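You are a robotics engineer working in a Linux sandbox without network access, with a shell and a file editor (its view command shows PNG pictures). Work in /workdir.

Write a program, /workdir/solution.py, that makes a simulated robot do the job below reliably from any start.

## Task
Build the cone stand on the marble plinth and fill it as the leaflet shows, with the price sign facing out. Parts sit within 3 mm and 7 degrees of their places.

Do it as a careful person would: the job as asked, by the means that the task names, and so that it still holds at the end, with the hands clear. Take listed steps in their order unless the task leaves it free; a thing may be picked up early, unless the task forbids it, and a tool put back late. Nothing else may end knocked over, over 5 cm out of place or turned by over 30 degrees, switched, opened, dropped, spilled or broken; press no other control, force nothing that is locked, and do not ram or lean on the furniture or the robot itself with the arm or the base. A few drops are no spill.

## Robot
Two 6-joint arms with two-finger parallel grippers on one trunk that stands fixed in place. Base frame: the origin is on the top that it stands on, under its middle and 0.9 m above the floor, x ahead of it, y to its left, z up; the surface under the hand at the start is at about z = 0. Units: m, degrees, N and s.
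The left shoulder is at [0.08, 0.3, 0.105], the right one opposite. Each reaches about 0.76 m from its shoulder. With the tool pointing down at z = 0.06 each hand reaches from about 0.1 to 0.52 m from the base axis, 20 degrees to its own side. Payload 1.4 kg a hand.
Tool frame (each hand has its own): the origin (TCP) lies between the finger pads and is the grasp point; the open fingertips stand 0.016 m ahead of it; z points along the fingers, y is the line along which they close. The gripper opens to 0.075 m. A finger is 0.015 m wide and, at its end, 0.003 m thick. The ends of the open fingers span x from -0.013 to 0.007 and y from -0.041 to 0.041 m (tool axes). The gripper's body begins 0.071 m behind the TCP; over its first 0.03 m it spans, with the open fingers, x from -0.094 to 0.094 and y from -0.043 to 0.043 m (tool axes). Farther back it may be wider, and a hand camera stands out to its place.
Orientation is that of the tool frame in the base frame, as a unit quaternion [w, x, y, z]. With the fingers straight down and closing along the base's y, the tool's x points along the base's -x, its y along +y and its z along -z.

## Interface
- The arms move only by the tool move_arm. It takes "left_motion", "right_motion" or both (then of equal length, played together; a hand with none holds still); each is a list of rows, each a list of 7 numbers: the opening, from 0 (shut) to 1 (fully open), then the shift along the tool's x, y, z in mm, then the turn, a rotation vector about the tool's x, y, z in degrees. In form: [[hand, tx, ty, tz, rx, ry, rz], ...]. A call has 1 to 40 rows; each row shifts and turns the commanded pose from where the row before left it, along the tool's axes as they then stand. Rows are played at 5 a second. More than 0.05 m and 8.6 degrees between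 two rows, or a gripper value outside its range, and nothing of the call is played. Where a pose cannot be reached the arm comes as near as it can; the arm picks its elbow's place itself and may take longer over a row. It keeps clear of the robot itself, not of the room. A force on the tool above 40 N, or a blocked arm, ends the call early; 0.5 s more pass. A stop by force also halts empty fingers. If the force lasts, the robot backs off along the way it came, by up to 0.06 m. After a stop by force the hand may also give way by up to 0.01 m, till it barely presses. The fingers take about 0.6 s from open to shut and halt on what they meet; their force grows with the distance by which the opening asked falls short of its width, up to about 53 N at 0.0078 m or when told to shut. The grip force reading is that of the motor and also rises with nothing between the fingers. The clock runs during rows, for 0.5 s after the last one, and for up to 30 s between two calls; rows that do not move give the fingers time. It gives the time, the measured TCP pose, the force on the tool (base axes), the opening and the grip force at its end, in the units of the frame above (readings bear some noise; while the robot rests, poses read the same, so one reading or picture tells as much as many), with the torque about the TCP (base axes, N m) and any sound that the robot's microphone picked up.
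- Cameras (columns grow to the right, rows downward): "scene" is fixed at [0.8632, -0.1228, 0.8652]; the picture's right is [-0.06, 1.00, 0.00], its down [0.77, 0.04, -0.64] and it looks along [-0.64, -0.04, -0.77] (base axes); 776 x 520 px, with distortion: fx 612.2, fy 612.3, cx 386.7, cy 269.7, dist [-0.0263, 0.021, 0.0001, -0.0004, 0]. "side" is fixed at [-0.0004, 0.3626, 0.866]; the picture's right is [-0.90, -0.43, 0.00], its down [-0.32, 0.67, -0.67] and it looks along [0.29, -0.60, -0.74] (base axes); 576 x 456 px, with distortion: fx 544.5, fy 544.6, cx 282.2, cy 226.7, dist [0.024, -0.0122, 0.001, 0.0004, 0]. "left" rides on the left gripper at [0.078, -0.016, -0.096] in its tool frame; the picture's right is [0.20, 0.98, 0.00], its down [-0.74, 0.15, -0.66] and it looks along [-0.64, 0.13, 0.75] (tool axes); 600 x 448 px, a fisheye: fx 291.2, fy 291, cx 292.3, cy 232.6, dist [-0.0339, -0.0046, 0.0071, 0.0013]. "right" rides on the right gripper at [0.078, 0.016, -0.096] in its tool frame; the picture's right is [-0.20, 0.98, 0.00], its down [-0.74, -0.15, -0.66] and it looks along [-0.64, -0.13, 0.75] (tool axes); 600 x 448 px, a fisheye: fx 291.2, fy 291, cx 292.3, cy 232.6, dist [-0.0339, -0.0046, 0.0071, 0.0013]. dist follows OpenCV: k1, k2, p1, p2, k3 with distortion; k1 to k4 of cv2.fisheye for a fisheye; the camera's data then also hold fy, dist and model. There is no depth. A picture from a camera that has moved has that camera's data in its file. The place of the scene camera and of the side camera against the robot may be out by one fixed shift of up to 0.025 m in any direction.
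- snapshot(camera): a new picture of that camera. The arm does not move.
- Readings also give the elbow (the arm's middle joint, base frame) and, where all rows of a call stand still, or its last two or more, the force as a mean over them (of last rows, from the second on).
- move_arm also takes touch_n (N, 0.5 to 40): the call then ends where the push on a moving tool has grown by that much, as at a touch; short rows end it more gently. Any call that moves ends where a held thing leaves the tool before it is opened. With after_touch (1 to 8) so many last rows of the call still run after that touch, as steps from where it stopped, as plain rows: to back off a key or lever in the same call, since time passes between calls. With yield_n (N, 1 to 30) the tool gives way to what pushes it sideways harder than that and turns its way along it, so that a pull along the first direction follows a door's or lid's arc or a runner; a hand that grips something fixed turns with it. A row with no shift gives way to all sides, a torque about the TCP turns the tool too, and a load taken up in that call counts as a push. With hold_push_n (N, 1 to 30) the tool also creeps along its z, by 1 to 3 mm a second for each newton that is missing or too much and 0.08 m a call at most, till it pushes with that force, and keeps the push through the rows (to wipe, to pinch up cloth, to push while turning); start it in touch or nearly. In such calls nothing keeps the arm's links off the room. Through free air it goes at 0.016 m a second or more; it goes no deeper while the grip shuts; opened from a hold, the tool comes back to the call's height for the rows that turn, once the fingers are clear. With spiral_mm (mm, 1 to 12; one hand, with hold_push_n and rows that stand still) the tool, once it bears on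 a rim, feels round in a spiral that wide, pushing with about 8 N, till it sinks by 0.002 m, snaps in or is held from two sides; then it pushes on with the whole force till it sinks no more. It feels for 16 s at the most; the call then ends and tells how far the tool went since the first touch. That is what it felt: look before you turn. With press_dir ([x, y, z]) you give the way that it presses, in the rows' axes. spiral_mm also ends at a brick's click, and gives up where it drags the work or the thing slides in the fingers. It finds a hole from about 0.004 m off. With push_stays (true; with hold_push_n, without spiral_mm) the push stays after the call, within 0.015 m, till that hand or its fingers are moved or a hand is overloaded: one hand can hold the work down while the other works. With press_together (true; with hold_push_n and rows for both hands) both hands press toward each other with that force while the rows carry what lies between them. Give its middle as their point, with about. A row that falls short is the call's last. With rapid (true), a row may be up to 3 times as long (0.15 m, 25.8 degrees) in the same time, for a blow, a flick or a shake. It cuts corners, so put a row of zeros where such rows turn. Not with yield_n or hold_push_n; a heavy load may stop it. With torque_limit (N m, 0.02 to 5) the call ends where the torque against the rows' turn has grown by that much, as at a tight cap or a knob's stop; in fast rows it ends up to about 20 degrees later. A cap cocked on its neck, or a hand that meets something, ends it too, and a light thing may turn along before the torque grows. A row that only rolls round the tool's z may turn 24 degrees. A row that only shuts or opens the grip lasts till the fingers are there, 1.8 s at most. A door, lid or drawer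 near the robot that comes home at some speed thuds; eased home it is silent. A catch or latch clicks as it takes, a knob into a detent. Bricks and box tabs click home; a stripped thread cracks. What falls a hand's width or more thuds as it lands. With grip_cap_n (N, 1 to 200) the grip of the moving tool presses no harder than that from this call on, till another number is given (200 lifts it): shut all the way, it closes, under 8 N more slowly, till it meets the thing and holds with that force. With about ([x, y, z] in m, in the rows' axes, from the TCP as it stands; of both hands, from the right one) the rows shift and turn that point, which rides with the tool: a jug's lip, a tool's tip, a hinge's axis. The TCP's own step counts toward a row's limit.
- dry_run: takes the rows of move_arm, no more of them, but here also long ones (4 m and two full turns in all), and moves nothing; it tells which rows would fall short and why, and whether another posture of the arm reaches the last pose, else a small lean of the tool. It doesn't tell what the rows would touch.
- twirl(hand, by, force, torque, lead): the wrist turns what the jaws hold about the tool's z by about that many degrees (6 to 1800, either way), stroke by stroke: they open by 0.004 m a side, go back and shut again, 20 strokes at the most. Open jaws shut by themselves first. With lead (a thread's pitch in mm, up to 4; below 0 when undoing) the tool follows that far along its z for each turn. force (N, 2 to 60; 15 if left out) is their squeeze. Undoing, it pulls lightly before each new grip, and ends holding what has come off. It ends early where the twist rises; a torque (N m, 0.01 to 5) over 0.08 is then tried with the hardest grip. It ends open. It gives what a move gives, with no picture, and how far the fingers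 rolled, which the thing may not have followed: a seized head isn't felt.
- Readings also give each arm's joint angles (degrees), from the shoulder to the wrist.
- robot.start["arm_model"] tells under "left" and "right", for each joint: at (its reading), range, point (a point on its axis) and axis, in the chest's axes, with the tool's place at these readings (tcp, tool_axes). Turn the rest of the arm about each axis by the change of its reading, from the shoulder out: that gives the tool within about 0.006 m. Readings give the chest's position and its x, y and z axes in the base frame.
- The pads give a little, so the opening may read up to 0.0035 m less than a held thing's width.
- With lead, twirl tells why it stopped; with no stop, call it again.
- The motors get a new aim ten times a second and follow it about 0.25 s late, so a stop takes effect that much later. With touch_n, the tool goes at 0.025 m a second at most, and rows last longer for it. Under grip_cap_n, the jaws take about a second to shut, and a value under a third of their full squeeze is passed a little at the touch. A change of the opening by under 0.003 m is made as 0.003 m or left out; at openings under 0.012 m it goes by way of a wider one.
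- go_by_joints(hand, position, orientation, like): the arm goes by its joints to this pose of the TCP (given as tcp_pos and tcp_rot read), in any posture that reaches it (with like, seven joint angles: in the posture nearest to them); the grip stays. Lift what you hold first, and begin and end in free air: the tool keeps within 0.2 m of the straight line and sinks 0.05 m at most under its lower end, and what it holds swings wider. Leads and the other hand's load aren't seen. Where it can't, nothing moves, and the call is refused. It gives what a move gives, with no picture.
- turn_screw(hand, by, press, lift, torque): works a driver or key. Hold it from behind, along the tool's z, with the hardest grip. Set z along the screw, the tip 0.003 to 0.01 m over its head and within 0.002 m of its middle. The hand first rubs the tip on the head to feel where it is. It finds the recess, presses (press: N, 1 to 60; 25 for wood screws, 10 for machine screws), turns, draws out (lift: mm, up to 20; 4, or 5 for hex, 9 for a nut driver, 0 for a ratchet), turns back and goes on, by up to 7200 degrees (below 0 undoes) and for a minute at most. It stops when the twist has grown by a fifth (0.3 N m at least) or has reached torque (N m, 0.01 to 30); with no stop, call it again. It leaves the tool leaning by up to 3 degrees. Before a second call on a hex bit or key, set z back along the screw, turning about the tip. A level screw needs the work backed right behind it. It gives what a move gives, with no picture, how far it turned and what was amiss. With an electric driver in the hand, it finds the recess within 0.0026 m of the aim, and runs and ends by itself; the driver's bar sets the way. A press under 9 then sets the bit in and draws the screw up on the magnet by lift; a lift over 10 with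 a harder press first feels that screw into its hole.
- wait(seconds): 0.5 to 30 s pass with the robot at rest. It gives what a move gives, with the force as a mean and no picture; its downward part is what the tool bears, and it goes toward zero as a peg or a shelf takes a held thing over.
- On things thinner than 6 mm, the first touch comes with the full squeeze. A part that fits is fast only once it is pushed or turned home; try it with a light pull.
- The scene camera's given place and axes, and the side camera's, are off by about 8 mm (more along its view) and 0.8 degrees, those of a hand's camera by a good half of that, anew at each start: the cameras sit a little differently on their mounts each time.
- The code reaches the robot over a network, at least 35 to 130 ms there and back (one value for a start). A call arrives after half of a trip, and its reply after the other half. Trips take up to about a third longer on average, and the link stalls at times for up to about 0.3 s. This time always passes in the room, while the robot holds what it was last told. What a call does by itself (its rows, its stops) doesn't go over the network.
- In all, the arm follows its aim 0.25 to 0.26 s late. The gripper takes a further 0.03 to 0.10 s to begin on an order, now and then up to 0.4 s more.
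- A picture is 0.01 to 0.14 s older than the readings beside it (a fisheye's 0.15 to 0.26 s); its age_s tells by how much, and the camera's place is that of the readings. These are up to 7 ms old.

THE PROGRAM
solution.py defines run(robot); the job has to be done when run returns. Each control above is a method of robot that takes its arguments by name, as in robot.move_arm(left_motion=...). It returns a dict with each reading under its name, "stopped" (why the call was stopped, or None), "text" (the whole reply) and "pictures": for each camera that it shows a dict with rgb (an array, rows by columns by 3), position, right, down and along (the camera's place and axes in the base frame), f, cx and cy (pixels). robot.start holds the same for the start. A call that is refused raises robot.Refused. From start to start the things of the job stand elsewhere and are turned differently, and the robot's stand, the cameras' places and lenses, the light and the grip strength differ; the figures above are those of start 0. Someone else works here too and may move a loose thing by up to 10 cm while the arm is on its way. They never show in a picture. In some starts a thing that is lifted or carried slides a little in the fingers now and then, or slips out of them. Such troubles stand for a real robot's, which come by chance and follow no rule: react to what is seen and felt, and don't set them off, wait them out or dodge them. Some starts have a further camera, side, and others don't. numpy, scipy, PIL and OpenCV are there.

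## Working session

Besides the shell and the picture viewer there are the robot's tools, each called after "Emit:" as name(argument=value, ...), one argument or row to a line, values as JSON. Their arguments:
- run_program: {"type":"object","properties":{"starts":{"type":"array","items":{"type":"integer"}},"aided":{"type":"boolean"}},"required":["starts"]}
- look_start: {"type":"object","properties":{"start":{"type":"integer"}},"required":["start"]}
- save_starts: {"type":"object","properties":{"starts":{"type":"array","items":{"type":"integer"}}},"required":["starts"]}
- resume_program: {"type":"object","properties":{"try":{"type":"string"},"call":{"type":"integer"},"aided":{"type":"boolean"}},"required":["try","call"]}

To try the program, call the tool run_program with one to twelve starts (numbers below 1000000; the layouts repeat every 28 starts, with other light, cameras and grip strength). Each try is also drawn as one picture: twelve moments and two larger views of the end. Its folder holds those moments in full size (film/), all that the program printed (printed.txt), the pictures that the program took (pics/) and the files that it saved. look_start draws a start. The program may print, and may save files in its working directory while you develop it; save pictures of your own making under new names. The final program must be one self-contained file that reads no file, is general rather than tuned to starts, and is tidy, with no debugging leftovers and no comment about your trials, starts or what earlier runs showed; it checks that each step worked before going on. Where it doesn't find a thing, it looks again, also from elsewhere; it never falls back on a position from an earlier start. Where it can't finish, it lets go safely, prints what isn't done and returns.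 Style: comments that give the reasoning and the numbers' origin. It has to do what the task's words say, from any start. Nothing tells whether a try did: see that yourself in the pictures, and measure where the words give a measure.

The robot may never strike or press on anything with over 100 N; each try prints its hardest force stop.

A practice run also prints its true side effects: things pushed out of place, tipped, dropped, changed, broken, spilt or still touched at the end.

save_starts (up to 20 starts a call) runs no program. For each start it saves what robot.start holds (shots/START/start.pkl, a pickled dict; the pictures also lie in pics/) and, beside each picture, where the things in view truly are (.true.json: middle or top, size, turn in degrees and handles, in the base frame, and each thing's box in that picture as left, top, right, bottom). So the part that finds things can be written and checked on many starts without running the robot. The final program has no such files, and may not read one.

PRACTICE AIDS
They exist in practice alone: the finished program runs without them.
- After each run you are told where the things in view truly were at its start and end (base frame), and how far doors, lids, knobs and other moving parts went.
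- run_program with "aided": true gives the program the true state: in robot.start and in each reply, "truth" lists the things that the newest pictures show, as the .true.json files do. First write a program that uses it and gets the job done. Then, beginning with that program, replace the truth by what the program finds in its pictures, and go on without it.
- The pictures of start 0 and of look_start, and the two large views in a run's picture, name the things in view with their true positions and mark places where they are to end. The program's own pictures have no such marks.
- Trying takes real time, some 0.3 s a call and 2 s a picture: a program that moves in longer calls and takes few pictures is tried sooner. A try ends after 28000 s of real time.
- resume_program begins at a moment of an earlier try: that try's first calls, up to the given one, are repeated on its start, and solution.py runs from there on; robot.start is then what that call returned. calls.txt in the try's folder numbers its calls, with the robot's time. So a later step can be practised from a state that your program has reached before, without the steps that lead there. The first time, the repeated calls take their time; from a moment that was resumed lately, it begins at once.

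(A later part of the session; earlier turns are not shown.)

```bash
cd /workdir && cat src/p5*.py src/p6*.py
```

```text
# ---------------------------------------------------------------- planning

HAND_CAMERA = np.array([78, 0, -96])  # in the tool's frame, midway between the left's and the right's


class Grasps:
    """The ways to pinch a shape: tool poses in its frame, with the widths and a cost for each."""

    def __init__(self, shape, families):
        """A family is (point, closing axis, angles of the fingers about that axis, cost). The angles
        count from straight down or, for fingers that close along z, from -y."""
        solid, tools, widths, costs = shape.solids[0], [], [], []
        for point, closing, angles, cost in families:
            # The greatest depths let the tips skim over the table for a plate that lies flat.
            for angle, way, depth in itertools.product(angles, (1, -1), (3, 9, 12.5, 15, 18)[:5 if solid.thickness else 3]):
                y, z = way * closing, rotation(angle * DEG * closing) @ -(Y if closing[2] else Z)
                tool = pose(np.array([np.cross(y, z), y, z]).T, point - depth * z)
                width = self.width(solid, inv(solid.frame) @ tool, depth)
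                palm = hand_balls('left', 0)[2 * len(FINGER):]
                if width and (solid.distance(moved(inv(solid.frame) @ tool, palm[:, :3])) > palm[:, 3] + 4).all():
                    tools.append(tool)
                    widths.append(width)
                    costs.append(cost + 0.5 * (depth - 3))  # the very tips hold less well
        self.tools, self.widths, self.costs = np.array(tools), np.array(widths), np.array(costs)

    @staticmethod
    def width(solid, tool, depth):
        """The gap at which the fingers meet the solid; None if they would not meet it near their
        tips, or with less than 30 mm² of a pad."""
        along, back, _ = np.array(FINGER_SECTIONS).T
        face = np.array([(x, 0, z) for z in np.arange(15, -50, -2.0)
                         for x in np.arange(7.5, np.interp(-z, -along, back), -2.0)])
        halves = np.arange(1, GAP_OPEN / 2, 0.5)
        inside = solid.distance(moved(tool, face[:, None] + np.outer(halves, Y))) < 0
        widths = 2 * (inside * halves).max(1)
        near = norm(face - depth * Z, axis=1) < 13
        touching = near & (widths > max(widths.max() - 1.5, 0))
        return widths.max() if 4 * touching.sum() >= (30 if solid.thickness else 1) else None


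TAKING, LEAVING = 6, 4  # what each finger has to spare as the hand comes for a thing, or leaves it


def opening(width, spare):
    return np.minimum(width + 2 * spare, GAP_OPEN)


def backed_off(arm, tools, balls):
    """Where a hand starts toward these grasps, or ends on leaving them: 45 mm back along its z.
    If its joints are short of room there, it is enough that the tips clear the thing's balls by 1 cm."""
    cramped = arm.room(arm.posture(tools @ shift(0, 0, -45))) < 8 * DEG
    nearest = (moved(inv(tools), balls[:, :3])[..., 2] - balls[:, 3]).min(-1)
    return tools @ shift(0, 0, -np.where(cramped, np.clip(26 - nearest, 25, 45), 45))


class Planner:
    """Clearance, paths, views and grasps for one arm among the things as they are now believed.

    without: things to leave out. alone: the other arm will be out of the way by then."""
    LEVERS = np.array([600, 600, 500, 260, 220, 140])  # how far a joint's radian moves the hand

    def __init__(self, scene, arm, without=(), alone=False):
        self.scene, self.arm = scene, arm
        self.load = moved_balls(arm.held.local, arm.held.shape.balls) if arm.held else np.zeros((0, 4))
        self.solids = [(solid, inv(frame)) for solid, frame in scene.solids([arm.held, *without])]
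        self.solids += [(solid, inv(solid.frame)) for solid in scene.keep_out]
        other = scene.arms[arm is scene.arms[0]]
        # The robot refuses to come within about 4 cm of itself.
        bulk = arm_balls(other.frames)[:3] if alone else np.vstack([other.balls()[2 * len(FINGER):], [*other.pose[:3, 3], 25]])
        self.robot = np.vstack([bulk, scene.POLE]) + [0, 0, 0, 30]

    def clearance(self, postures, gap, loaded=True):
        """The least distance to anything in each posture; gap is one number or one for each."""
        frames = link_frames(self.arm.base, postures)
        hand = np.tile(hand_balls(self.arm.side, 0), (len(postures), 1, 1))
        hand[:, :len(FINGER), 1] += np.reshape(gap, (-1, 1)) / 2
        hand[:, len(FINGER):2 * len(FINGER), 1] -= np.reshape(gap, (-1, 1)) / 2
        hand[:, 2 * len(FINGER):, 3] += 2
        hand[..., :3] = moved(frames[:, 6], hand[..., :3])
        links = arm_balls(frames) + [0, 0, 0, 5]
        bulky = np.concatenate([hand[:, 2 * len(FINGER):], hand[:, [1, len(FINGER) + 1]]], 1)
        balls = np.concatenate([hand, links[:, 4:]] + [moved_balls(frames[:, 6], self.load)] * loaded, 1)
        least = np.minimum((balls[..., 2] - balls[..., 3]).min(1), self.apart(bulky, links[:, :7]) - self.scene.SELF_GAP)
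        least = np.minimum(least, self.apart(np.concatenate([bulky, links[:, 9:]], 1), self.robot[None]))
        for solid, back in self.solids:
            near = solid.box_distance(moved(back, frames[:, 6, :3, 3])) < 330
            points, radii = moved(back, balls[near, :, :3]), balls[near, :, 3]
            distances = solid.box_distance(points) - radii
            close = distances < 40
            distances[close] = solid.distance(points[close]) - radii[close]
            least[near] = np.minimum(least[near], distances.min(1))
        return least

    @staticmethod
    def apart(these, those):
        squares = (dot(these[..., :3], these[..., :3])[..., None] + dot(those[..., :3], those[..., :3])[:, None]
                   - 2 * these[..., :3] @ np.swapaxes(those[..., :3], 1, 2))
        return (np.sqrt(abs(squares)) - these[..., 3:] - those[:, None, :, 3]).min((1, 2))

    def between(self, a, b, step_mm):
        return np.linspace(a, b, int(norm((b - a) * self.LEVERS) / step_mm) + 2)

    def route(self, goal, gap, margin):
        """Postures from the present one to the goal, straight between them (RRT-connect), or None.

        Near its two ends a path need only keep the clearance that these have."""
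        start = self.arm.posture(self.arm.pose)
        ends = np.array([start, goal])
        tight = np.minimum(self.clearance(ends, gap) - 1.5, margin)

        def free(a, b):
            postures = self.between(a, b, 14)
            away = norm((postures[:, None] - ends) * self.LEVERS, axis=2)
            needed = np.minimum((tight + 0.12 * np.maximum(away - 15, 0)).min(1), margin)
            return all((self.clearance(postures[i::4], gap) > needed[i::4]).all() for i in range(min(4, len(postures))))

        trees = [[(start, None)], [(goal, None)]]

        def grow(tree, target, reach):
            nearest = min(tree, key=lambda node: norm((node[0] - target) * self.LEVERS))
            share = min(1, reach / (norm((target - nearest[0]) * self.LEVERS) + 1e-9))
            posture = nearest[0] + share * (target - nearest[0])
            if free(nearest[0], posture):
                tree.append((posture, nearest))
                return tree[-1]

        def branch(node):
            return branch(node[1]) + [node[0]] if node else []

        if free(start, goal):
            return [start, goal]
        for count in range(1000):
            mine, theirs = trees[count % 2], trees[1 - count % 2]
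            target = np.clip(RANDOM.normal(ends[RANDOM.integers(2)] - [0, 0.3, 0, 0, 0, 0], 0.5),
                             JOINT_LOW + 8 * DEG, JOINT_HIGH - 8 * DEG)
            target[2] = max(target[2], -55 * DEG)
            node = grow(mine, target, RANDOM.choice([40, 120, 250]))
            joint = node and grow(theirs, node[0], np.inf)
            if joint:
                path = (branch(node) + branch(joint)[-2::-1])[::1 if mine is trees[0] else -1]
                break
        else:
            return None
        for _ in range(25):  # cuts corners
            if len(path) > 2:
                i, j = np.sort(RANDOM.choice(len(path) - 1, 2, replace=False))
                a, b = (path[k] + RANDOM.choice([0, 0.5, 1]) * (path[k + 1] - path[k]) for k in (i, j))
                if free(a, b):
                    path = path[:i + 1] + [a, b] + path[j + 1:]
                    path = path[:1] + [b for a, b in zip(path, path[1:]) if norm(b - a) > 1e-6]
        return path

    def views(self, target, distances, margin):
        """Random free postures in which the camera has the target above or between the fingertips."""
        size = 5000
        rise = np.arcsin(RANDOM.uniform(0.25, 1, size))
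        aims = (shift(*target) @ turn(Z, RANDOM.uniform(0, 2 * np.pi, size)) @ turn(Y, np.pi / 2 + rise)
                @ shift(0, 0, -RANDOM.uniform(*distances, size)) @ turn(Z, RANDOM.uniform(0, 2 * np.pi, size))
                @ turn(X, RANDOM.uniform(-24, -6, size) * DEG) @ turn(Y, RANDOM.uniform(-18, 18, size) * DEG))
        postures = self.arm.posture(aims @ inv(self.arm.camera.mount))
        postures = postures[self.arm.room(postures) > 5 * DEG][:400]
        if not all(thing.flat or thing.is_sure for thing in self.scene.things):  # it may lie anywhere
            hands = moved(link_frames(self.arm.base, postures)[:, 6], hand_balls(self.arm.side, GAP_OPEN)[:, :3])
            postures = postures[hands[..., 2].min(1) > 100]
        for gap in (self.arm.gap, 0, GAP_OPEN / 2, GAP_OPEN):  # the fingers may open or shut there
            if len(postures):
                postures = postures[self.clearance(postures, gap) > margin]
        return postures

    def outlook(self, posture):
        """The joints' frames, the camera's pose and the robot's balls in a posture."""
        frames = link_frames(self.arm.base, posture)
        other = self.scene.arms[self.arm is self.scene.arms[0]]
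        balls = np.vstack([moved_balls(frames[6], hand_balls(self.arm.side, self.arm.gap)), arm_balls(frames),
                           moved_balls(frames[6], self.load), other.balls(), self.scene.POLE])
        return frames, frames[6] @ self.arm.camera.mount, balls

    def lesson(self, posture, things):
        """How much a picture of these things from a posture would teach the filter, in nats. Of a
        held thing and another, only that counts which tells how they lie to each other."""
        camera, cov = self.arm.camera, self.scene.belief.cov
        frames, view, balls = self.outlook(posture)
        rows = [np.zeros((1, len(cov)))]
        for thing in things:
            T = thing.pose
            pick = self.scene.visible(camera, view, thing.shape, T, self.scene.solids([thing, self.arm.held]), balls)
            if len(pick) >= 25:
                eye = (inv(T) @ view)[:3, 3]
                J = edge_jacobian(camera, *thing.shape.outline(eye, pick)[:2], eye)
                rows.append(np.linalg.qr(J, 'r') / Picture.EDGE_NOISE @ adjoint(inv(T))
                            @ (thing.sensitivity(len(cov)) - camera.sensitivity(len(cov), frames)))
        H = np.vstack(rows)
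        beside = np.zeros_like(cov)
        if things[0].held and things[1:]:
            G = self.scene.belief.relation(things[1], things[0])[1]
            beside = cov - cov @ G.T @ np.linalg.solve(G @ cov @ G.T, G @ cov)
        whole, wasted = (np.linalg.slogdet(np.eye(len(H)) + H @ each @ H.T)[1] for each in (cov, beside))
        return (whole - wasted) / 2

    def coverage(self, posture, points):
        """The share of these points that the camera would see from a posture."""
        _, view, balls = self.outlook(posture)
        return self.scene.in_sight(self.arm.camera, view, points, self.scene.solids([self.arm.held]), balls).mean()

    def merits(self, balls, tools, widths, spare, rise):
        """Scores tool poses for taking or leaving a thing, given by its balls, that goes straight up by `rise`.

        It is 10 for plenty of room and less as joints or things come close; below zero is a last resort."""
        starts = backed_off(self.arm, tools, balls)
        ways = np.stack([tools, (tools + starts) / 2, starts, shift(0, 0, rise / 2) @ tools, shift(0, 0, rise) @ tools], 1)
        postures = self.arm.posture(ways)
        merit = np.interp(self.arm.room(postures).min(1) / DEG, (0.3, 2, 12), (-10, 0, 10))
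        for way, slack in enumerate([0, 0, 3, 0, 3]):
            left = merit > -10
            if left.any():
                gaps = opening(widths[left], spare) if way < 3 else widths[left]
                merit[left] = np.minimum(merit[left], 2 * (self.clearance(postures[left, way], gaps, False) - slack))
        return np.where(merit > -10, merit, -np.inf)

    def best_tools(self, shape, at, tools, widths, spare, rise):
        """For each grasp, its best merit and tool pose over the symmetries of a thing at a pose."""
        options = at @ shape.symmetries[:, None] @ tools
        merit = self.merits(moved_balls(at, shape.balls), options.reshape(-1, 4, 4), np.tile(widths, len(options)),
                            spare, rise).reshape(options.shape[:2])
        merit -= 2 * (1 + options[..., 2, 2])  # a leaning hand is a little less sure, and so is a blind one
        eyes, middle = (options @ self.arm.camera.mount)[..., :3, 3], at[:3, 3] + rise / 2 * Z
        merit -= 3 * np.any([solid.blocks(moved(back, middle[None])[0], moved(back, eyes.reshape(-1, 3)))
                             for solid, back in self.solids], 0).reshape(merit.shape)
        for failed in self.arm.setbacks[-4:]:  # what went wrong once is better done another way
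            apart = (options - failed)[..., :3, :] / [0.5, 0.5, 0.5, 60]
            merit -= 5 * np.exp(-(apart ** 2).sum((-1, -2)))
        best, each = merit.argmax(0), np.arange(len(tools))
        return merit[best, each], options[best, each]


def standard_grasps(upright, shelf, sign, cones):
    """Cheapest are the grasps that hold firmly and that the hand's own camera sees well. The dear
    ones serve for a part that has fallen, and lies against something or leans on it."""
    fan = np.arange(-105, 106, 15)
    upright.grasps = Grasps(upright, [(24 * Z, Y, fan, 0), (36 * Z, X, fan, 1), (-3 * Z, X, (-90, 90), 4),
                                      (16 * X + 19 * Z, Y, (45, 75, 105), 5), (16 * X - 24 * Z, Y, (75, 105, 135), 6),
                                      (-37 * Z, X, (-120, -90, 90, 120), 6)])
    shelf.grasps = Grasps(shelf, [(x * X, Y, fan[2:-2], abs(x) / 15) for x in (-34, 0, 34)]
                          + [(34 * X, X, (-15, 0, 15), 6), (25 * Y, Y, (-15, 0, 15), 8),  # fingers in its holes
                             (34 * X + 19 * Y, Z, (-30, 0, 30), 10)])
    sign.grasps = Grasps(sign, [(17 * Z, X, fan, 0), (8 * Z, X, fan, 0.5), (15 * Z, Y, fan, 0), (21 * Z, Y, fan[4:-4], 0)])
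    grasps = Grasps(cones[0], [(height * Z, Y, range(0, 136, 15), cost)
                               for height, cost in ((44, 1), (34, 0), (20, 1), (0, 3), (-20, 6))])
    eyes = moved(grasps.tools, HAND_CAMERA[None])[:, 0] - ConeShape.TIP * Z
    grasps.costs += 5 * (unit(eyes)[:, 2] > np.cos(25 * DEG))  # from there the rim hides the flanks
    for cone in cones:
        cone.grasps = grasps



# ---------------------------------------------------------------- moving and looking

class Mover:
    """Drives the arms and their cameras, and keeps the scene up to date."""
    # Spots on the table whose surroundings cover it.
    SPOTS = np.array([(470, -130), (260, -40), (290, -400), (430, 250), (500, 80), (450, 470), (300, -220),
                      (230, 200), (280, -600), (560, 330), (480, -480), (150, -100), (260, 480)])

    def __init__(self, robot):
        self.robot, self.scene = robot, Scene(robot.start)
        self.arms = self.scene.arms
        self.watcher = None  # an arm that looks on while the other works

    def other(self, arm):
        return self.arms[arm is self.arms[0]]

    def order(self, control, **arguments):
        try:
            reply = control(**arguments)
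        except self.robot.Refused as refusal:
            raise Trouble(f'the robot refused: {refusal}')
        for arm in self.arms:
            arm.take(reply)
        return reply

    def play(self, arm, commands, rest=2, **options):
        """Plays commanded poses, a row each, then rows at rest. Returns why it stopped, if it did."""
        commands = [arm.command, *commands]
        commands[1:] = [T for a, b in zip(commands, commands[1:]) for T in straight(a, b, 45, 8.4)[1:]]  # a row's limits
        commands += commands[-1:] * rest
        for first in range(0, len(commands) - 1, 40):
            part = commands[first:first + 41]
            rows = [[float(arm.grip), *(step_between(a, b) / spread(1, 1)).tolist()] for a, b in zip(part, part[1:])]
            reply = self.order(self.robot.move_arm, **{arm.side + '_motion': rows}, **options)
            stop = reply['stopped'] or ('out of reach' if 'out of reach' in reply['text'] else None)
            arm.command = arm.read if stop else part[-1]  # after a stop the robot goes on from where it is
            if stop and arm.held:
                self.order(self.robot.wait, seconds=1.5)  # empty fingers need a second to shut
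            if arm.held and arm.gap < 2:
                thing, arm.held = arm.held, None
                thing.lose()
                raise Trouble(f'the {thing.name} slipped out of the fingers')
            if stop:
                return stop

    def set_gap(self, arm, gap, **options):
        arm.grip = gap / GAP_OPEN
        self.play(arm, [], rest=4, **options)

    def relax(self, arm):
        """Takes the command back to where the tool is, so that it stops pushing."""
        self.play(arm, straight(arm.command, arm.read)[1:], rest=1)
        arm.strain(3)

    def travel(self, arm, goal, margin=15):
        """Goes round all that is known to a posture."""
        planner = Planner(self.scene, arm)
        gap = max(arm.gap, arm.grip * GAP_OPEN)
        path = planner.route(goal, gap, margin) or planner.route(goal, gap, 0.6 * margin)
        if not path:
            raise Trouble(f'no free way for the {arm.side} arm')
        commands = []
        for a, b in zip(path, path[1:]):
            steps = planner.between(a, b, 16 if arm.held else 20)[1:]
            commands += [arm.reading_for(posture) for posture in [*steps, b]]  # pauses at corners
        stop = self.play(arm, [*straight(arm.command, arm.reading_for(path[0]))[1:], *commands])
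        if arm.held:
            arm.held.loosen(arm.held.leeway / 3)
        if stop:
            raise Trouble(f'the {arm.side} arm stopped on its way: {stop}')
        # Summed over many rows, the robot's command drifts from this copy of it. In free air the
        # reading scatters round the command, so it sets the copy right little by little.
        arm.command = arm.command @ motion(step_between(arm.command, arm.read) / 5)

    def glide(self, arm, tool, step_mm=7, **options):
        """Moves the tool straight to a true pose nearby.

        The soft joints lag behind their command by about the same amount there as here, so the
        command moves by just the change that the readings are to make."""
        posture = arm.posture(tool)
        if arm.room(posture) < 0:
            raise Trouble(f'the {arm.side} arm cannot reach where it should go')
        goal = arm.reading_for(posture)
        command = pose(arm.command[:3, :3] @ arm.read[:3, :3].T @ goal[:3, :3],
                       arm.command[:3, 3] - arm.read[:3, 3] + goal[:3, 3])
        return self.play(arm, straight(arm.command, command, step_mm)[1:], **options)

    def steer(self, arm, aim, points, tolerance, subjects, slack=0):
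        """Brings the tool to aim(), a pose that hangs on what is believed, looking as it goes.

        The joints stick and slip by some 0.2 degrees, so each move ends about a millimetre off,
        at random: it is repeated until these points of the tool happen to be within tolerance.
        A hand that is held up is near enough within the slack. Returns the things that the last
        pictures showed."""
        def error():
            tool = aim()
            return max(norm((moved(tool, points) - moved(arm.pose, points)) * [1, 1, 0.6], axis=1).max(),
                       0.5 * tolerance * norm(step_between(arm.pose, tool)[3:]) / DEG)

        free_lag = (arm.command - arm.read)[:3, 3]
        for _ in range(3):
            for attempt in range(7):
                if error() < tolerance * (1 + 0.08 * attempt):
                    break
                stop = self.glide(arm, aim())
                if stop or norm((arm.command - arm.read)[:3, 3] - free_lag) > 12:  # about 12 N
                    self.relax(arm)
                    if error() < slack:
                        return self.look_on(arm, subjects)
                    raise Trouble(f'the {arm.side} hand is held up: {stop or "something is in its way"}')
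            seen = self.look_on(arm, subjects)
            if error() < 1.5 * tolerance or not all(thing.is_sure for thing in subjects):
                break
        return seen

    def park(self, arm):
        """Folds an empty arm up at its own side, out of the other's way."""
        posture = np.array([65 if arm.side == 'left' else -65, -25, 10, -45, 0, 0]) * DEG
        if arm is self.watcher:
            self.watcher = None
        if not arm.held and abs(arm.posture(arm.pose) - posture).max() > 8 * DEG:
            self.travel(arm, posture)

    def look(self, camera, subjects=()):
        """Takes a picture and studies it; returns the things that showed."""
        shot = self.robot.snapshot(camera=camera.name)['pictures'][camera.name]
        return self.scene.study(Picture(camera, shot['rgb']), subjects)

    def look_on(self, arm, subjects):
        """Looks at an arm's work with its own camera, and with the watcher's if there is one."""
        seen = self.look(arm.camera, subjects)
        return seen | self.look(self.watcher.camera, subjects) if self.watcher else seen

    def go_to_view(self, arm, target, distances, worth, margin=20):
        """Goes to the view of a point that is worth most, the nearer first if all else is equal."""
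        planner, here = Planner(self.scene, arm), arm.posture(arm.pose)
        candidates = (posture for _ in range(8) for posture in planner.views(target, distances, margin))
        postures = list(itertools.islice(candidates, 90 if self.other(arm).held else 32))  # a watcher has few good views
        values = [worth(planner, posture) - norm((posture - here) * planner.LEVERS) / 1500 for posture in postures]
        for best in np.argsort(values)[::-1][:3]:
            try:
                self.travel(arm, postures[best], margin)
                return True
            except Trouble as trouble:
                print(trouble)
        return False

    def inspect(self, arm, things, distances=(140, 250)):
        """Looks at things from where that teaches most; returns the things that showed."""
        target = np.mean([thing.balls[:, :3].mean(0) for thing in things], 0)
        if self.go_to_view(arm, target, distances, lambda planner, posture: planner.lesson(posture, things)):
            return self.look(arm.camera, things[:1])
        return set()

    def arm_for(self, spot, rank=0):
        """The arm that is nearest to a spot (or the farther one), once the other has made room."""
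        arm = sorted(self.arms, key=lambda arm: norm(arm.base[:2, 3] - spot[:2]))[rank]
        self.park(self.other(arm))
        return arm

    def survey(self, spot, radius=170):
        """Takes a picture of a spot's surroundings."""
        arm = self.arm_for(spot)
        patch = np.c_[np.vstack([disc(share * radius, *spot)[::4] for share in (0.3, 0.65, 1)]), np.full(48, 30)]
        if self.go_to_view(arm, np.r_[spot, 20], (1.5 * radius, 2.3 * radius),
                           lambda planner, posture: 10 * planner.coverage(posture, patch), 25):
            self.look(arm.camera)

    def overlook(self):
        for arm in self.arms:
            self.park(arm)
        self.look(self.scene.overview)

    def locate(self, thing):
        """Makes sure by a close look where a thing is; a new find takes two. If it is not where it
        was, the search begins with the overview and goes on round that place, in ever wider circles."""
        last = thing.pose[:2, 3] if thing.last_place is None else thing.last_place
        near = [None, (last, 170), (last, 120), *((spot, 120) for spot in disc(90, *last)[::16])]
        far = [(spot, 170) for spot in sorted(self.SPOTS, key=lambda spot: norm(spot - last))]
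        for count, patch in enumerate(near + far[:4] + near + far):
            for attempt in range(5):
                again = count % 4 == 3 and not attempt  # a poor view may have missed it where it is
                if thing.known and (thing.misses < 2 or again):
                    new = not thing.confirmed
                    if thing in self.inspect(self.arm_for(thing.pose[:3, 3], int(attempt == 3)), [thing]) and not new:
                        return
            thing.misses = max(thing.misses, 2)
            self.survey(*patch) if patch else self.overlook()
        raise NotFound(f'the {thing.name} cannot be found')
```

```bash
cd /workdir && cat src/p7*.py
```

```text
# ---------------------------------------------------------------- the job

def level(x, y, z, yaw_deg=0):
    return shift(x, y, z) @ turn(Z, yaw_deg * DEG)


class Seat:
    """A place for a thing, on a carrier or on the table. The thing comes down to it from above.

    depth: how long the tab and its slot overlap; 0 for a loose fit.
    stages: the heights at which the hand halts to look and to correct.
    releases: the heights at which it may let go, where there is no room to go all the way.
    doubt_allowed: with more, the other hand has to watch. It is about half of what a tab's
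    chamfer catches, or of the room round a cone's tip."""

    def __init__(self, carrier, local, depth=0, stages=(25, 8), releases=(0,), doubt_allowed=None):
        self.carrier, self.local, self.depth, self.releases = carrier, local, depth, releases
        self.stages = (depth + 16, depth + 3.5) if depth else stages
        self.doubt_allowed = doubt_allowed or (1 if depth else 2)

    @property
    def pose(self):
        return self.carrier.pose @ self.local if self.carrier else self.local


# The next step with a thing: the tool's pose is that for taking it or, once it is held, for leaving it.
Step = collections.namedtuple('Step', 'risk arm grasp tool seat')


class Job(Mover):
    FOOT, TAB = 13.5, 18  # the lengths of the parts' lower tabs and of an upright's upper one
    FAR_SIDE = 640  # the x from which the kitchen's other things stand
    CONE_GRIP = 14  # N; enough for a cone's weight, and gentle on its paper

    def __init__(self, robot):
        super().__init__(robot)
        new = self.scene.new
        upright, shelf, sign = upright_shape(), shelf_shape(), sign_shape()
        cones = [ConeShape(colour) for colour in (RED, YELLOW, GREEN)]
        standard_grasps(upright, shelf, sign, cones)
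        self.plinth = plinth = new('plinth', plinth_shape(), flat=True)
        self.parts_board = board = new('parts board', parts_board_shape(), flat=True)
        self.cone_board = new('cone board', cone_board_shape(), flat=True)
        self.leaflet = new('leaflet', leaflet_shape(), flat=True)
        self.shelf = new('shelf', shelf)
        self.uprights = [new(f'{which} upright', upright) for which in ('first', 'second')]
        self.sign = new('price sign', sign)
        self.cones = [new(f'{name} cone', shape) for name, shape in zip(('red', 'yellow', 'green'), cones)]
        self.cap = new('bottle cap', cap_shape(), flat=True)

        # Where the parts wait on their board, and where the leaflet has them.
        slots = [level(70, 10, HOLDER_TOP, 90), level(70, -80, HOLDER_TOP, 90), level(70, 100, HOLDER_TOP)]
        self.shelf.seats = [Seat(board, level(-50, 0, HOLDER_TOP + 4, 90), releases=(1,))]
        self.sign.seats = [Seat(board, slot @ way @ shift(0, 0, -SIGN_FOOT), self.FOOT)
                           for slot in slots[::-1] for way in (EYE, HALF_TURN)]
        for part, way in zip(self.uprights, (1, -1)):
            part.seats = [Seat(board, slot @ shift(0, 0, -UPRIGHT_FOOT), self.FOOT) for slot in slots[:2][::way]]
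        for part in (self.shelf, self.sign, *self.uprights):
            part.put(board, part.seats[0].local, spread(1, 1))
        upright_z = PLINTH_TOP - UPRIGHT_FOOT
        self.end_slots = [Seat(plinth, level(x, ROW_Y, upright_z, 90), self.FOOT) for x in (-SLOT_X, SLOT_X)]
        self.goals = dict(zip(self.uprights, self.end_slots))
        self.goals[self.shelf] = Seat(plinth, level(0, ROW_Y, upright_z + UPRIGHT_SHOULDER + 4), self.TAB)
        for cone, x in zip(self.cones, (-CONE_PITCH, 0, CONE_PITCH)):  # the tip stands in the plinth's hole
            self.goals[cone] = Seat(plinth, level(x, ROW_Y, 73), stages=(90, 34, 24), releases=(1.5, 10))
        self.goals[self.sign] = Seat(plinth, level(0, SIGN_Y, PLINTH_TOP - SIGN_FOOT), self.FOOT, releases=(0, 7),
                                     doubt_allowed=0.2)
        for part, goal in self.goals.items():
            part.seats = part.seats + (self.end_slots if part in self.uprights else [goal])
        self.done, self.failures, self.halts = set(), collections.Counter(), collections.Counter()

    # ---- getting to know the table and the arms

    def explore(self):
        """Finds all things. Until then the hands stay above the tallest loose thing, and short of
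        the far side, where the leaflet and the bottle stand."""
        self.scene.keep_out = [Solid([[(150, 0), (900, 0), (900, 280), (575, 280), (490, 140), (150, 140)]], 2000, ON_EDGE)]
        for arm in self.arms:  # leaning the upper arm back lifts the hand straight off what lies under it
            postures = np.linspace(arm.q, arm.q - [0, 26 * DEG, 0, 0, 0, 0], 8)[1:]
            self.play(arm, link_frames(SHOULDERS[arm.side], postures)[:, 6])
        self.overlook()
        wanted = [self.plinth, self.parts_board, self.cone_board, self.leaflet, *self.cones]
        spots = itertools.cycle(self.SPOTS)
        for count in range(3 * len(self.SPOTS)):
            unsure = [thing for thing in wanted if not thing.confirmed or thing.misses]
            if not unsure:
                return self.fence()
            found = [thing for thing in unsure if thing.known and not thing.misses]
            self.survey(found[count % len(found)].pose[:2, 3] if found and count % 4 < 3 else next(spots))
        raise Trouble('not found: ' + ', '.join(thing.name for thing in unsure))

    def fence(self, bay=(0, 0)):
        """Keeps the arms off the far side, whose jars and bottles are not modelled. A part that
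        has got there shows a free patch, so there may be a bay round it, just big enough for the fingers."""
        x, y = bay
        fronts = (self.FAR_SIDE, y - 1085, 2000), (max(self.FAR_SIDE, x + 70), y, 170), (self.FAR_SIDE, y + 1085, 2000)
        self.scene.keep_out = [block((300, width, 230), (front + 150, middle, 115)) for front, middle, width in fronts]

    def calibrate(self):
        """Lets each arm look at the plinth and at its own board from the most telling postures."""
        for arm in self.arms[::-1]:
            self.park(self.other(arm))
            board = min(self.parts_board, self.cone_board, key=lambda board: norm((board.pose - arm.base)[:2, 3]))
            for things in [[self.plinth]] * 4 + [[board, *self.scene.cargo(board)]] * 3:
                self.inspect(arm, things, (170, 330))

    # ---- choosing how to bring a thing to its seat

    def lift(self, thing):
        """How far a thing has to go straight up to come clear of what holds it."""
        return next((height for height in (28, 40, 55, 70)
                     if self.scene.clearance(thing.balls + [0, 0, height, 0], [thing]) > 5), 90)

    def prospects(self, arm, thing, seat, tools, widths):
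        """For each grasp: the merit of leaving the thing at a seat, the tool's pose, and the release."""
        planner = Planner(self.scene, arm, [thing], alone=True)
        merits, poses = zip(*(planner.best_tools(thing.shape, shift(0, 0, release) @ seat.pose, tools, widths,
                                                 LEAVING, seat.stages[0] - release) for release in seat.releases))
        merits = np.array(merits) - 2 * np.arange(len(merits))[:, None]
        best, each = merits.argmax(0), np.arange(len(tools))
        return merits[best, each], np.array(poses)[best, each], np.array(seat.releases)[best]

    def held_prospect(self, thing, seat):
        arm = thing.carrier
        return [each[0] for each in self.prospects(arm, thing, seat, inv(thing.local)[None], np.array([arm.gap]))]

    def bare_spots(self, thing, rests):
        """Random seats on the table or on a board, 2 cm clear of all else."""
        others = [(solid, inv(frame)) for solid, frame in self.scene.solids([thing])]
        boards = self.parts_board, self.cone_board
        for _ in range(1500):
            T = level(RANDOM.uniform(170, 470), RANDOM.uniform(*sorted(board.pose[1, 3] for board in boards)), 0,
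                      RANDOM.uniform(0, 360)) @ RANDOM.choice(rests)
            balls = moved_balls(T, thing.shape.balls)
            on = [board for board in boards if (abs(moved(inv(board.pose), balls[:, :3])[:, :2]) < [122, 132]).all()]
            floors = [board.shape.solids[0] for board in on]
            T, balls = shift(0, 0, BOARD_TOP * len(on)) @ T, balls + [0, 0, BOARD_TOP * len(on), 0]
            if all((solid.distance(moved(back, balls[:, :3])) > balls[:, 3] + 20).all()
                   for solid, back in others if not any(solid is floor for floor in floors)):
                yield Seat(None, T, releases=(1.5,))

    def stopovers(self, thing):
        """Seats where a thing can be left and taken anew; those in which it stands come first."""
        seats = [seat for seat in thing.seats if seat.carrier is self.parts_board]
        if thing is self.sign:  # its foot also goes into the cones' rack, turned any way
            seats += [Seat(self.cone_board, level(RACK_X, y, RACK_TOP - SIGN_FOOT, yaw + 15 * hole), self.FOOT)
                      for yaw in (0, 180, 90, 270, 45, 225, 135, 315) for hole, y in enumerate(RACK_HOLES)]
        others = [part.pose for part in self.goals if part.known and part is not thing]
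        yield from (seat for seat in seats if all(norm((other - seat.pose)[:2, 3]) > 20 for other in others))
        yield from self.bare_spots(thing, thing.shape.rests[:1] if thing in self.cones else thing.shape.rests)

    def plan(self, thing, goal, stopovers=()):
        """The first step of the least risky way to the goal: straight there, or by stopovers at
        which the grasp is changed. Risks add up along a way; 1 is a mere trifle, 10 is bold."""
        grasps = thing.shape.grasps
        halt = 3 + 2 * self.halts[thing]  # the price of a stopover grows, so that there is an end to them

        def risk(merit):
            return np.maximum(6 - merit, 0) ** 2 / 12 + (10 - merit) / 10

        def leg(here, there):
            return here + there + 0.4 * grasps.costs

        def step_to(seat, leaving):
            risks = leg(taking, leaving)
            side, grasp = np.unravel_index(risks.argmin(), risks.shape)
            return Step(risks.min(), self.arms[side], grasp, tools[side][grasp], seat)

        if thing.held:
            taking = 0
        else:
            merits, tools = zip(*(Planner(self.scene, arm, [thing], alone=True).best_tools(
                thing.shape, thing.pose, grasps.tools, grasps.widths, TAKING, self.lift(thing)) for arm in self.arms))
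            taking = risk(np.array(merits))
        tables, steps = [], []  # for each seat: the risks of all grasps there, and the best step to it
        for seat in itertools.chain([goal], itertools.islice(stopovers, 45)):
            tables.append(risk(np.array([self.prospects(arm, thing, seat, grasps.tools, grasps.widths)[0]
                                         for arm in self.arms])))
            if thing.held:
                merit, tool, _ = self.held_prospect(thing, seat)
                steps.append(Step(risk(merit), thing.carrier, None, tool, seat))
            else:
                steps.append(step_to(seat, tables[-1]))
            legs = halt + np.array([leg(table, np.array(tables)).min((1, 2)) for table in tables])
            onward = np.r_[0, (legs + np.r_[0, legs[1:, 0]]).min(1)[1:]]  # by one more stopover at most
            best = min((step._replace(risk=step.risk + rest) for step, rest in zip(steps, onward)),
                       key=lambda step: step.risk)
            # No stopover can do better than the best taking and the best leaving.
            least = halt + leg(0, tables[0]).min() + (0 if thing.held else leg(taking, 0).min())
            if best.risk <= least + 1 + len(steps) / 8:
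                break
        # With no way in sight, a thing can still be taken, to be put down in the open as it hangs.
        return best if thing.held else min(best, step_to(goal, 30), key=lambda step: step.risk)

    # ---- taking and leaving

    def pick(self, thing, step):
        arm, width = step.arm, thing.shape.grasps.widths[step.grasp]
        relative, rise = inv(thing.pose) @ step.tool, self.lift(thing)
        start = backed_off(arm, step.tool, thing.balls)
        self.park(self.other(arm))
        self.set_gap(arm, opening(width, TAKING))
        self.travel(arm, arm.posture(start))
        self.look(arm.camera, [thing])
        tips = np.array([(0, -width / 2, 10), (0, width / 2, 10)])

        def aim(back):
            tool = thing.pose @ relative
            if not thing.is_sure or norm((tool - step.tool)[:3, 3]) > 12:
                raise Trouble(f'the {thing.name} is no longer where it was')
            return tool @ shift(0, 0, -back)

        try:
            self.steer(arm, lambda: aim(25), tips, 2, [thing])
            self.steer(arm, lambda: aim(0), tips, 1.2, [thing], slack=7)  # a finger may touch what the thing lies by
            before = aim(0)
            self.set_gap(arm, 0, grip_cap_n=self.CONE_GRIP if thing in self.cones else 200)
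            if not max(width - 8, 2) < arm.gap < width + 5:
                raise Trouble(f'the fingers did not close on the {thing.name}')
        except Trouble:
            self.set_gap(arm, opening(width, TAKING))
            self.glide(arm, start)
            raise
        # The pads centre and square the thing; only what is off within their plane stays so.
        off = step_between(before, arm.pose) * [1, 0, 1, 0, 1, 0]
        thing.put(arm, inv(relative @ motion(off)),
                  spread(1, (2, 1.5, 2)) if thing in self.cones else spread((1, 0.5, 1), (1.2, 1.5, 1.2)))
        arm.held, thing.misses = thing, 0
        self.glide(arm, shift(0, 0, rise) @ arm.pose, 4)
        self.look(arm.camera, [thing])

    def place(self, thing, seat):
        arm = thing.carrier
        _, tool, release = self.held_prospect(thing, seat)
        turned = inv(seat.pose) @ shift(0, 0, -release) @ tool @ thing.local  # the symmetry that was chosen
        subjects = [thing, seat.carrier] if seat.carrier else []
        points = thing.shape.balls[:, :3]
        heights = moved(seat.pose @ turned, points)[:, 2]
        lowest = points[heights < heights.min() + 5]

        def aim(height):
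            now = shift(0, 0, height) @ seat.pose @ turned @ inv(thing.local)
            if not all(each.is_sure for each in subjects) or norm((now - tool)[:2, 3]) > 30:
                raise Trouble(f'the {thing.name} or its seat is not where it should be')
            return now

        def doubt():  # how far sideways the lowest points may be from where they are believed
            J = np.array([np.r_[axis, np.cross(point, axis)] for point in lowest for axis in (X, Y)])
            return np.sqrt(dot(J @ self.scene.belief.doubt(seat.carrier, thing)[1], J).max())

        def come_to(height, tolerance):
            return self.steer(arm, lambda: aim(height), moved(thing.local, lowest), tolerance, subjects)

        self.park(self.other(arm))
        self.travel(arm, arm.posture(aim(seat.stages[0])))
        self.look(arm.camera, subjects)
        try:
            for attempt in range(5):
                for height in seat.stages[:-1]:
                    seen = come_to(height, 2)
                if subjects and (attempt or thing not in seen or doubt() > seat.doubt_allowed):
                    self.watch(arm, subjects)
                come_to(seat.stages[-1], 0.7 if seat.depth else 1.5)
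                self.lower(arm, aim, release or -5)
                if not subjects:  # a bare spot cannot be missed
                    break
                thing.loosen(thing.leeway / 4)
                self.look_on(arm, subjects)
                if self.offset(thing, seat)[0] < release + 3:
                    break
                self.back_up(arm, seat)
            else:
                raise Trouble(f'the {thing.name} does not go into its place')
        except Trouble:
            if arm.held:
                self.back_up(arm, seat)
            raise
        self.park(self.other(arm))
        arm.held = None
        thing.put(seat.carrier, seat.local @ turned, spread((1.5, 1.5, 3), 3))
        self.set_gap(arm, opening(max(arm.gap, 6), LEAVING))
        self.glide(arm, backed_off(arm, arm.pose, thing.balls))
        self.look(arm.camera, [thing])

    def lower(self, arm, aim, bottom):
        """Brings the held thing down to a height above its seat, or until it bears on something.

        The soft arm swerves under load, so each short step steers back to the seat's axis. What
        catches on the lip of its hole is rubbed round it under a light push."""
        free_lag = (arm.read - arm.command)[2, 3]
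        for _ in range(8):
            height, push = (arm.pose - aim(0))[2, 3], (arm.read - arm.command)[2, 3] - free_lag  # about 1 N a mm
            if height < bottom or push > (11 if height > 3 else 5):
                break
            if push > 5:
                self.play(arm, [shift(x, y, 0) @ arm.command for x, y in [*disc(3)[::8], *disc(3)[::8], (0, 0)]])
            self.glide(arm, aim(max(height - 6, bottom - 1)), 3)
        self.relax(arm)

    def put_down(self, thing):
        """Leaves a held thing on a bare spot: at rest if the grasp allows, or else as it hangs."""
        hanging = pose(thing.pose[:3, :3], (thing.pose[2, 3] - (thing.balls[:, 2] - thing.balls[:, 3]).min()) * Z)
        for rests in (thing.shape.rests, [hanging], [hanging]):
            seats = itertools.islice(self.bare_spots(thing, rests), 40)
            merit, seat = max(((self.held_prospect(thing, seat)[0], seat) for seat in seats),
                              key=lambda pair: pair[0], default=(-1, None))
            if merit > 0:
                try:
                    return self.place(thing, seat)
                except Trouble as trouble:
                    if not thing.held:
                        raise
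                    print(trouble)
        raise Trouble(f'there is no room to put the {thing.name} down')

    def back_up(self, arm, seat):
        """Lifts the held thing straight out of its seat."""
        self.glide(arm, shift(0, 0, max(seat.stages[0] - (arm.held.pose - seat.pose)[2, 3], 0)) @ arm.pose, 4)
        arm.strain(1.5)

    def watch(self, arm, things):
        """Brings the other hand's camera to where it sees both the held thing and its seat."""
        arm.held.loosen(spread(0.5, 1))  # many pictures from one camera share their faults
        self.watcher = self.other(arm) if self.inspect(self.other(arm), things, (150, 380)) else None

    # ---- checking, and the order of the work

    def offset(self, thing, seat):
        """How far (mm) and by what angle a thing is from a seat, up to its symmetries."""
        steps = np.array([step_between(seat.pose @ symmetry, thing.pose) for symmetry in thing.shape.symmetries])
        if thing in self.cones:
            steps[:, 5] = 0
        return norm(steps[0, :3]), norm(steps[:, 3:], axis=1).min()

    def check(self, thing):
        """Looks whether a thing sits in its place. A near miss gets a second and a third look."""
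        self.done.discard(thing)
        for _ in range(3):
            self.locate(thing)
            distance, angle = self.offset(thing, self.goals[thing])
            if distance < 2.4 and angle < 5.5 * DEG:  # a little within the task's 3 mm and 7 degrees
                thing.hand_over(self.plinth, spread(0.5, 1))
                self.done.add(thing)
            if thing in self.done or distance > 8:
                break
            thing.loosen(thing.leeway / 2)
        return thing in self.done

    def next_upright(self):
        """Either upright may go into either slot, so they take the less risky way round. That may
        mean moving one over, if it stands in the only slot that the other can be brought to."""
        risks = {}
        for upright in self.uprights:
            if not upright.is_sure:
                self.locate(upright)
            for slot in self.end_slots:
                there = self.offset(upright, slot)[0] < 20
                risks[upright, slot] = 0 if there else 3 + min(self.plan(upright, slot, self.stopovers(upright)).risk, 40)
        ways = [list(zip(self.uprights, slots)) for slots in itertools.permutations(self.end_slots)]
        self.goals.update(min(ways, key=lambda pairs: sum(risks[pair] for pair in pairs)))
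        waiting = [upright for upright in self.uprights if upright not in self.done or risks[upright, self.goals[upright]]]
        return min(waiting, key=lambda upright: (all(risks[upright, slot] for slot in self.end_slots),
                                                 risks[upright, self.goals[upright]] + self.failures[upright]))

    def next_part(self):
        """The part that the leaflet's order calls for; None when all are done."""
        for part in self.goals:
            if part.held or not part.known:  # a lost part may lie anywhere, so nothing else can go on
                return part
        if not self.done >= set(self.uprights):
            return self.next_upright()
        red, yellow, green = self.cones  # the middle one goes in best while it has no neighbours
        cones = sorted([yellow, red, green], key=lambda cone: self.failures[cone])
        return next((part for part in [self.shelf, *cones, self.sign] if part not in self.done), None)

    def advance(self, thing):
        """Takes a thing to its place or to a stopover, and checks the outcome."""
        if thing.held and not thing.is_sure and not self.inspect(self.other(thing.carrier), [thing]) >= {thing}:
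            self.put_down(thing)  # it has shifted in the fingers, and is easier to find on the table
        if self.cap.known and not self.cap.is_sure and self.cap.misses:
            self.cap.lose()  # too small to be worth a search; it is found again in passing
        for other in self.scene.things:  # whatever has been moved may be in the way
            if other.confirmed and other.misses > 1 and not other.held and other is not thing:
                self.check(other) if other in self.done else self.locate(other)
        if not self.plinth.is_sure:
            self.locate(self.plinth)
        if not thing.held and self.check(thing):
            return
        goal, stopovers = self.goals[thing], []
        while True:
            step = self.plan(thing, goal, itertools.chain(stopovers, self.stopovers(thing)))
            # A cone that lies awkwardly waits for its turn to come again: the others may make room.
            if step.risk > (9 + 6 * self.failures[thing] if thing in self.cones and not thing.held else 40):
                if thing.held:
                    self.put_down(thing)
                else:
                    self.fence(thing.pose[:2, 3])
                    thing.loosen(thing.leeway)  # it may not lie quite as it seemed to
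                raise Trouble(f'no good grasp brings the {thing.name} on')
            try:
                if thing.held:
                    self.place(thing, step.seat)
                    break
                self.pick(thing, step)
                stopovers = [step.seat]
            except Trouble:
                if thing.held or thing.is_sure:
                    step.arm.setbacks.append(step.tool)
                raise
        if step.seat is not goal:
            self.halts[thing] += 1
        elif not self.check(thing):
            raise Trouble(f'the {thing.name} has not stayed in its place')

    def review(self):
        """Looks the finished stand over; a part that does not show in its place is checked by itself."""
        parts, seen = list(self.goals), set()
        for part in parts:
            part.loosen(part.leeway / 3)
        for _ in range(3):
            seen |= self.inspect(self.arm_for(self.plinth.pose[:3, 3]), [self.plinth, *parts], (190, 300))
        for part in parts:
            if part not in seen or not part.is_sure or self.offset(part, self.goals[part])[0] > 2.4:
                self.check(part)

    def build(self):
        self.explore()
        self.calibrate()
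        for _ in range(60):
            thing = None
            try:
                thing = self.next_part()
                if thing:
                    self.advance(thing)
                else:
                    self.review()
                    if self.done >= set(self.goals):
                        return
            except Trouble as trouble:
                print(trouble)
                self.failures[thing] += trouble.weight
                if self.failures[thing] > 10:
                    return

    def finish(self):
        """Puts down whatever is still held, takes the hands away and tells what is not done."""
        for arm in self.arms:
            try:
                if arm.held:
                    self.put_down(arm.held)
                self.park(arm)
            except Trouble as trouble:
                print(trouble)
        missing = [part.name for part in self.goals if part not in self.done]
        print('Not in place: ' + ', '.join(missing) if missing else 'The stand is built and filled.')


def run(robot):
    job = Job(robot)
    try:
        job.build()
    except Trouble as trouble:
        print(trouble)
    job.finish()
```

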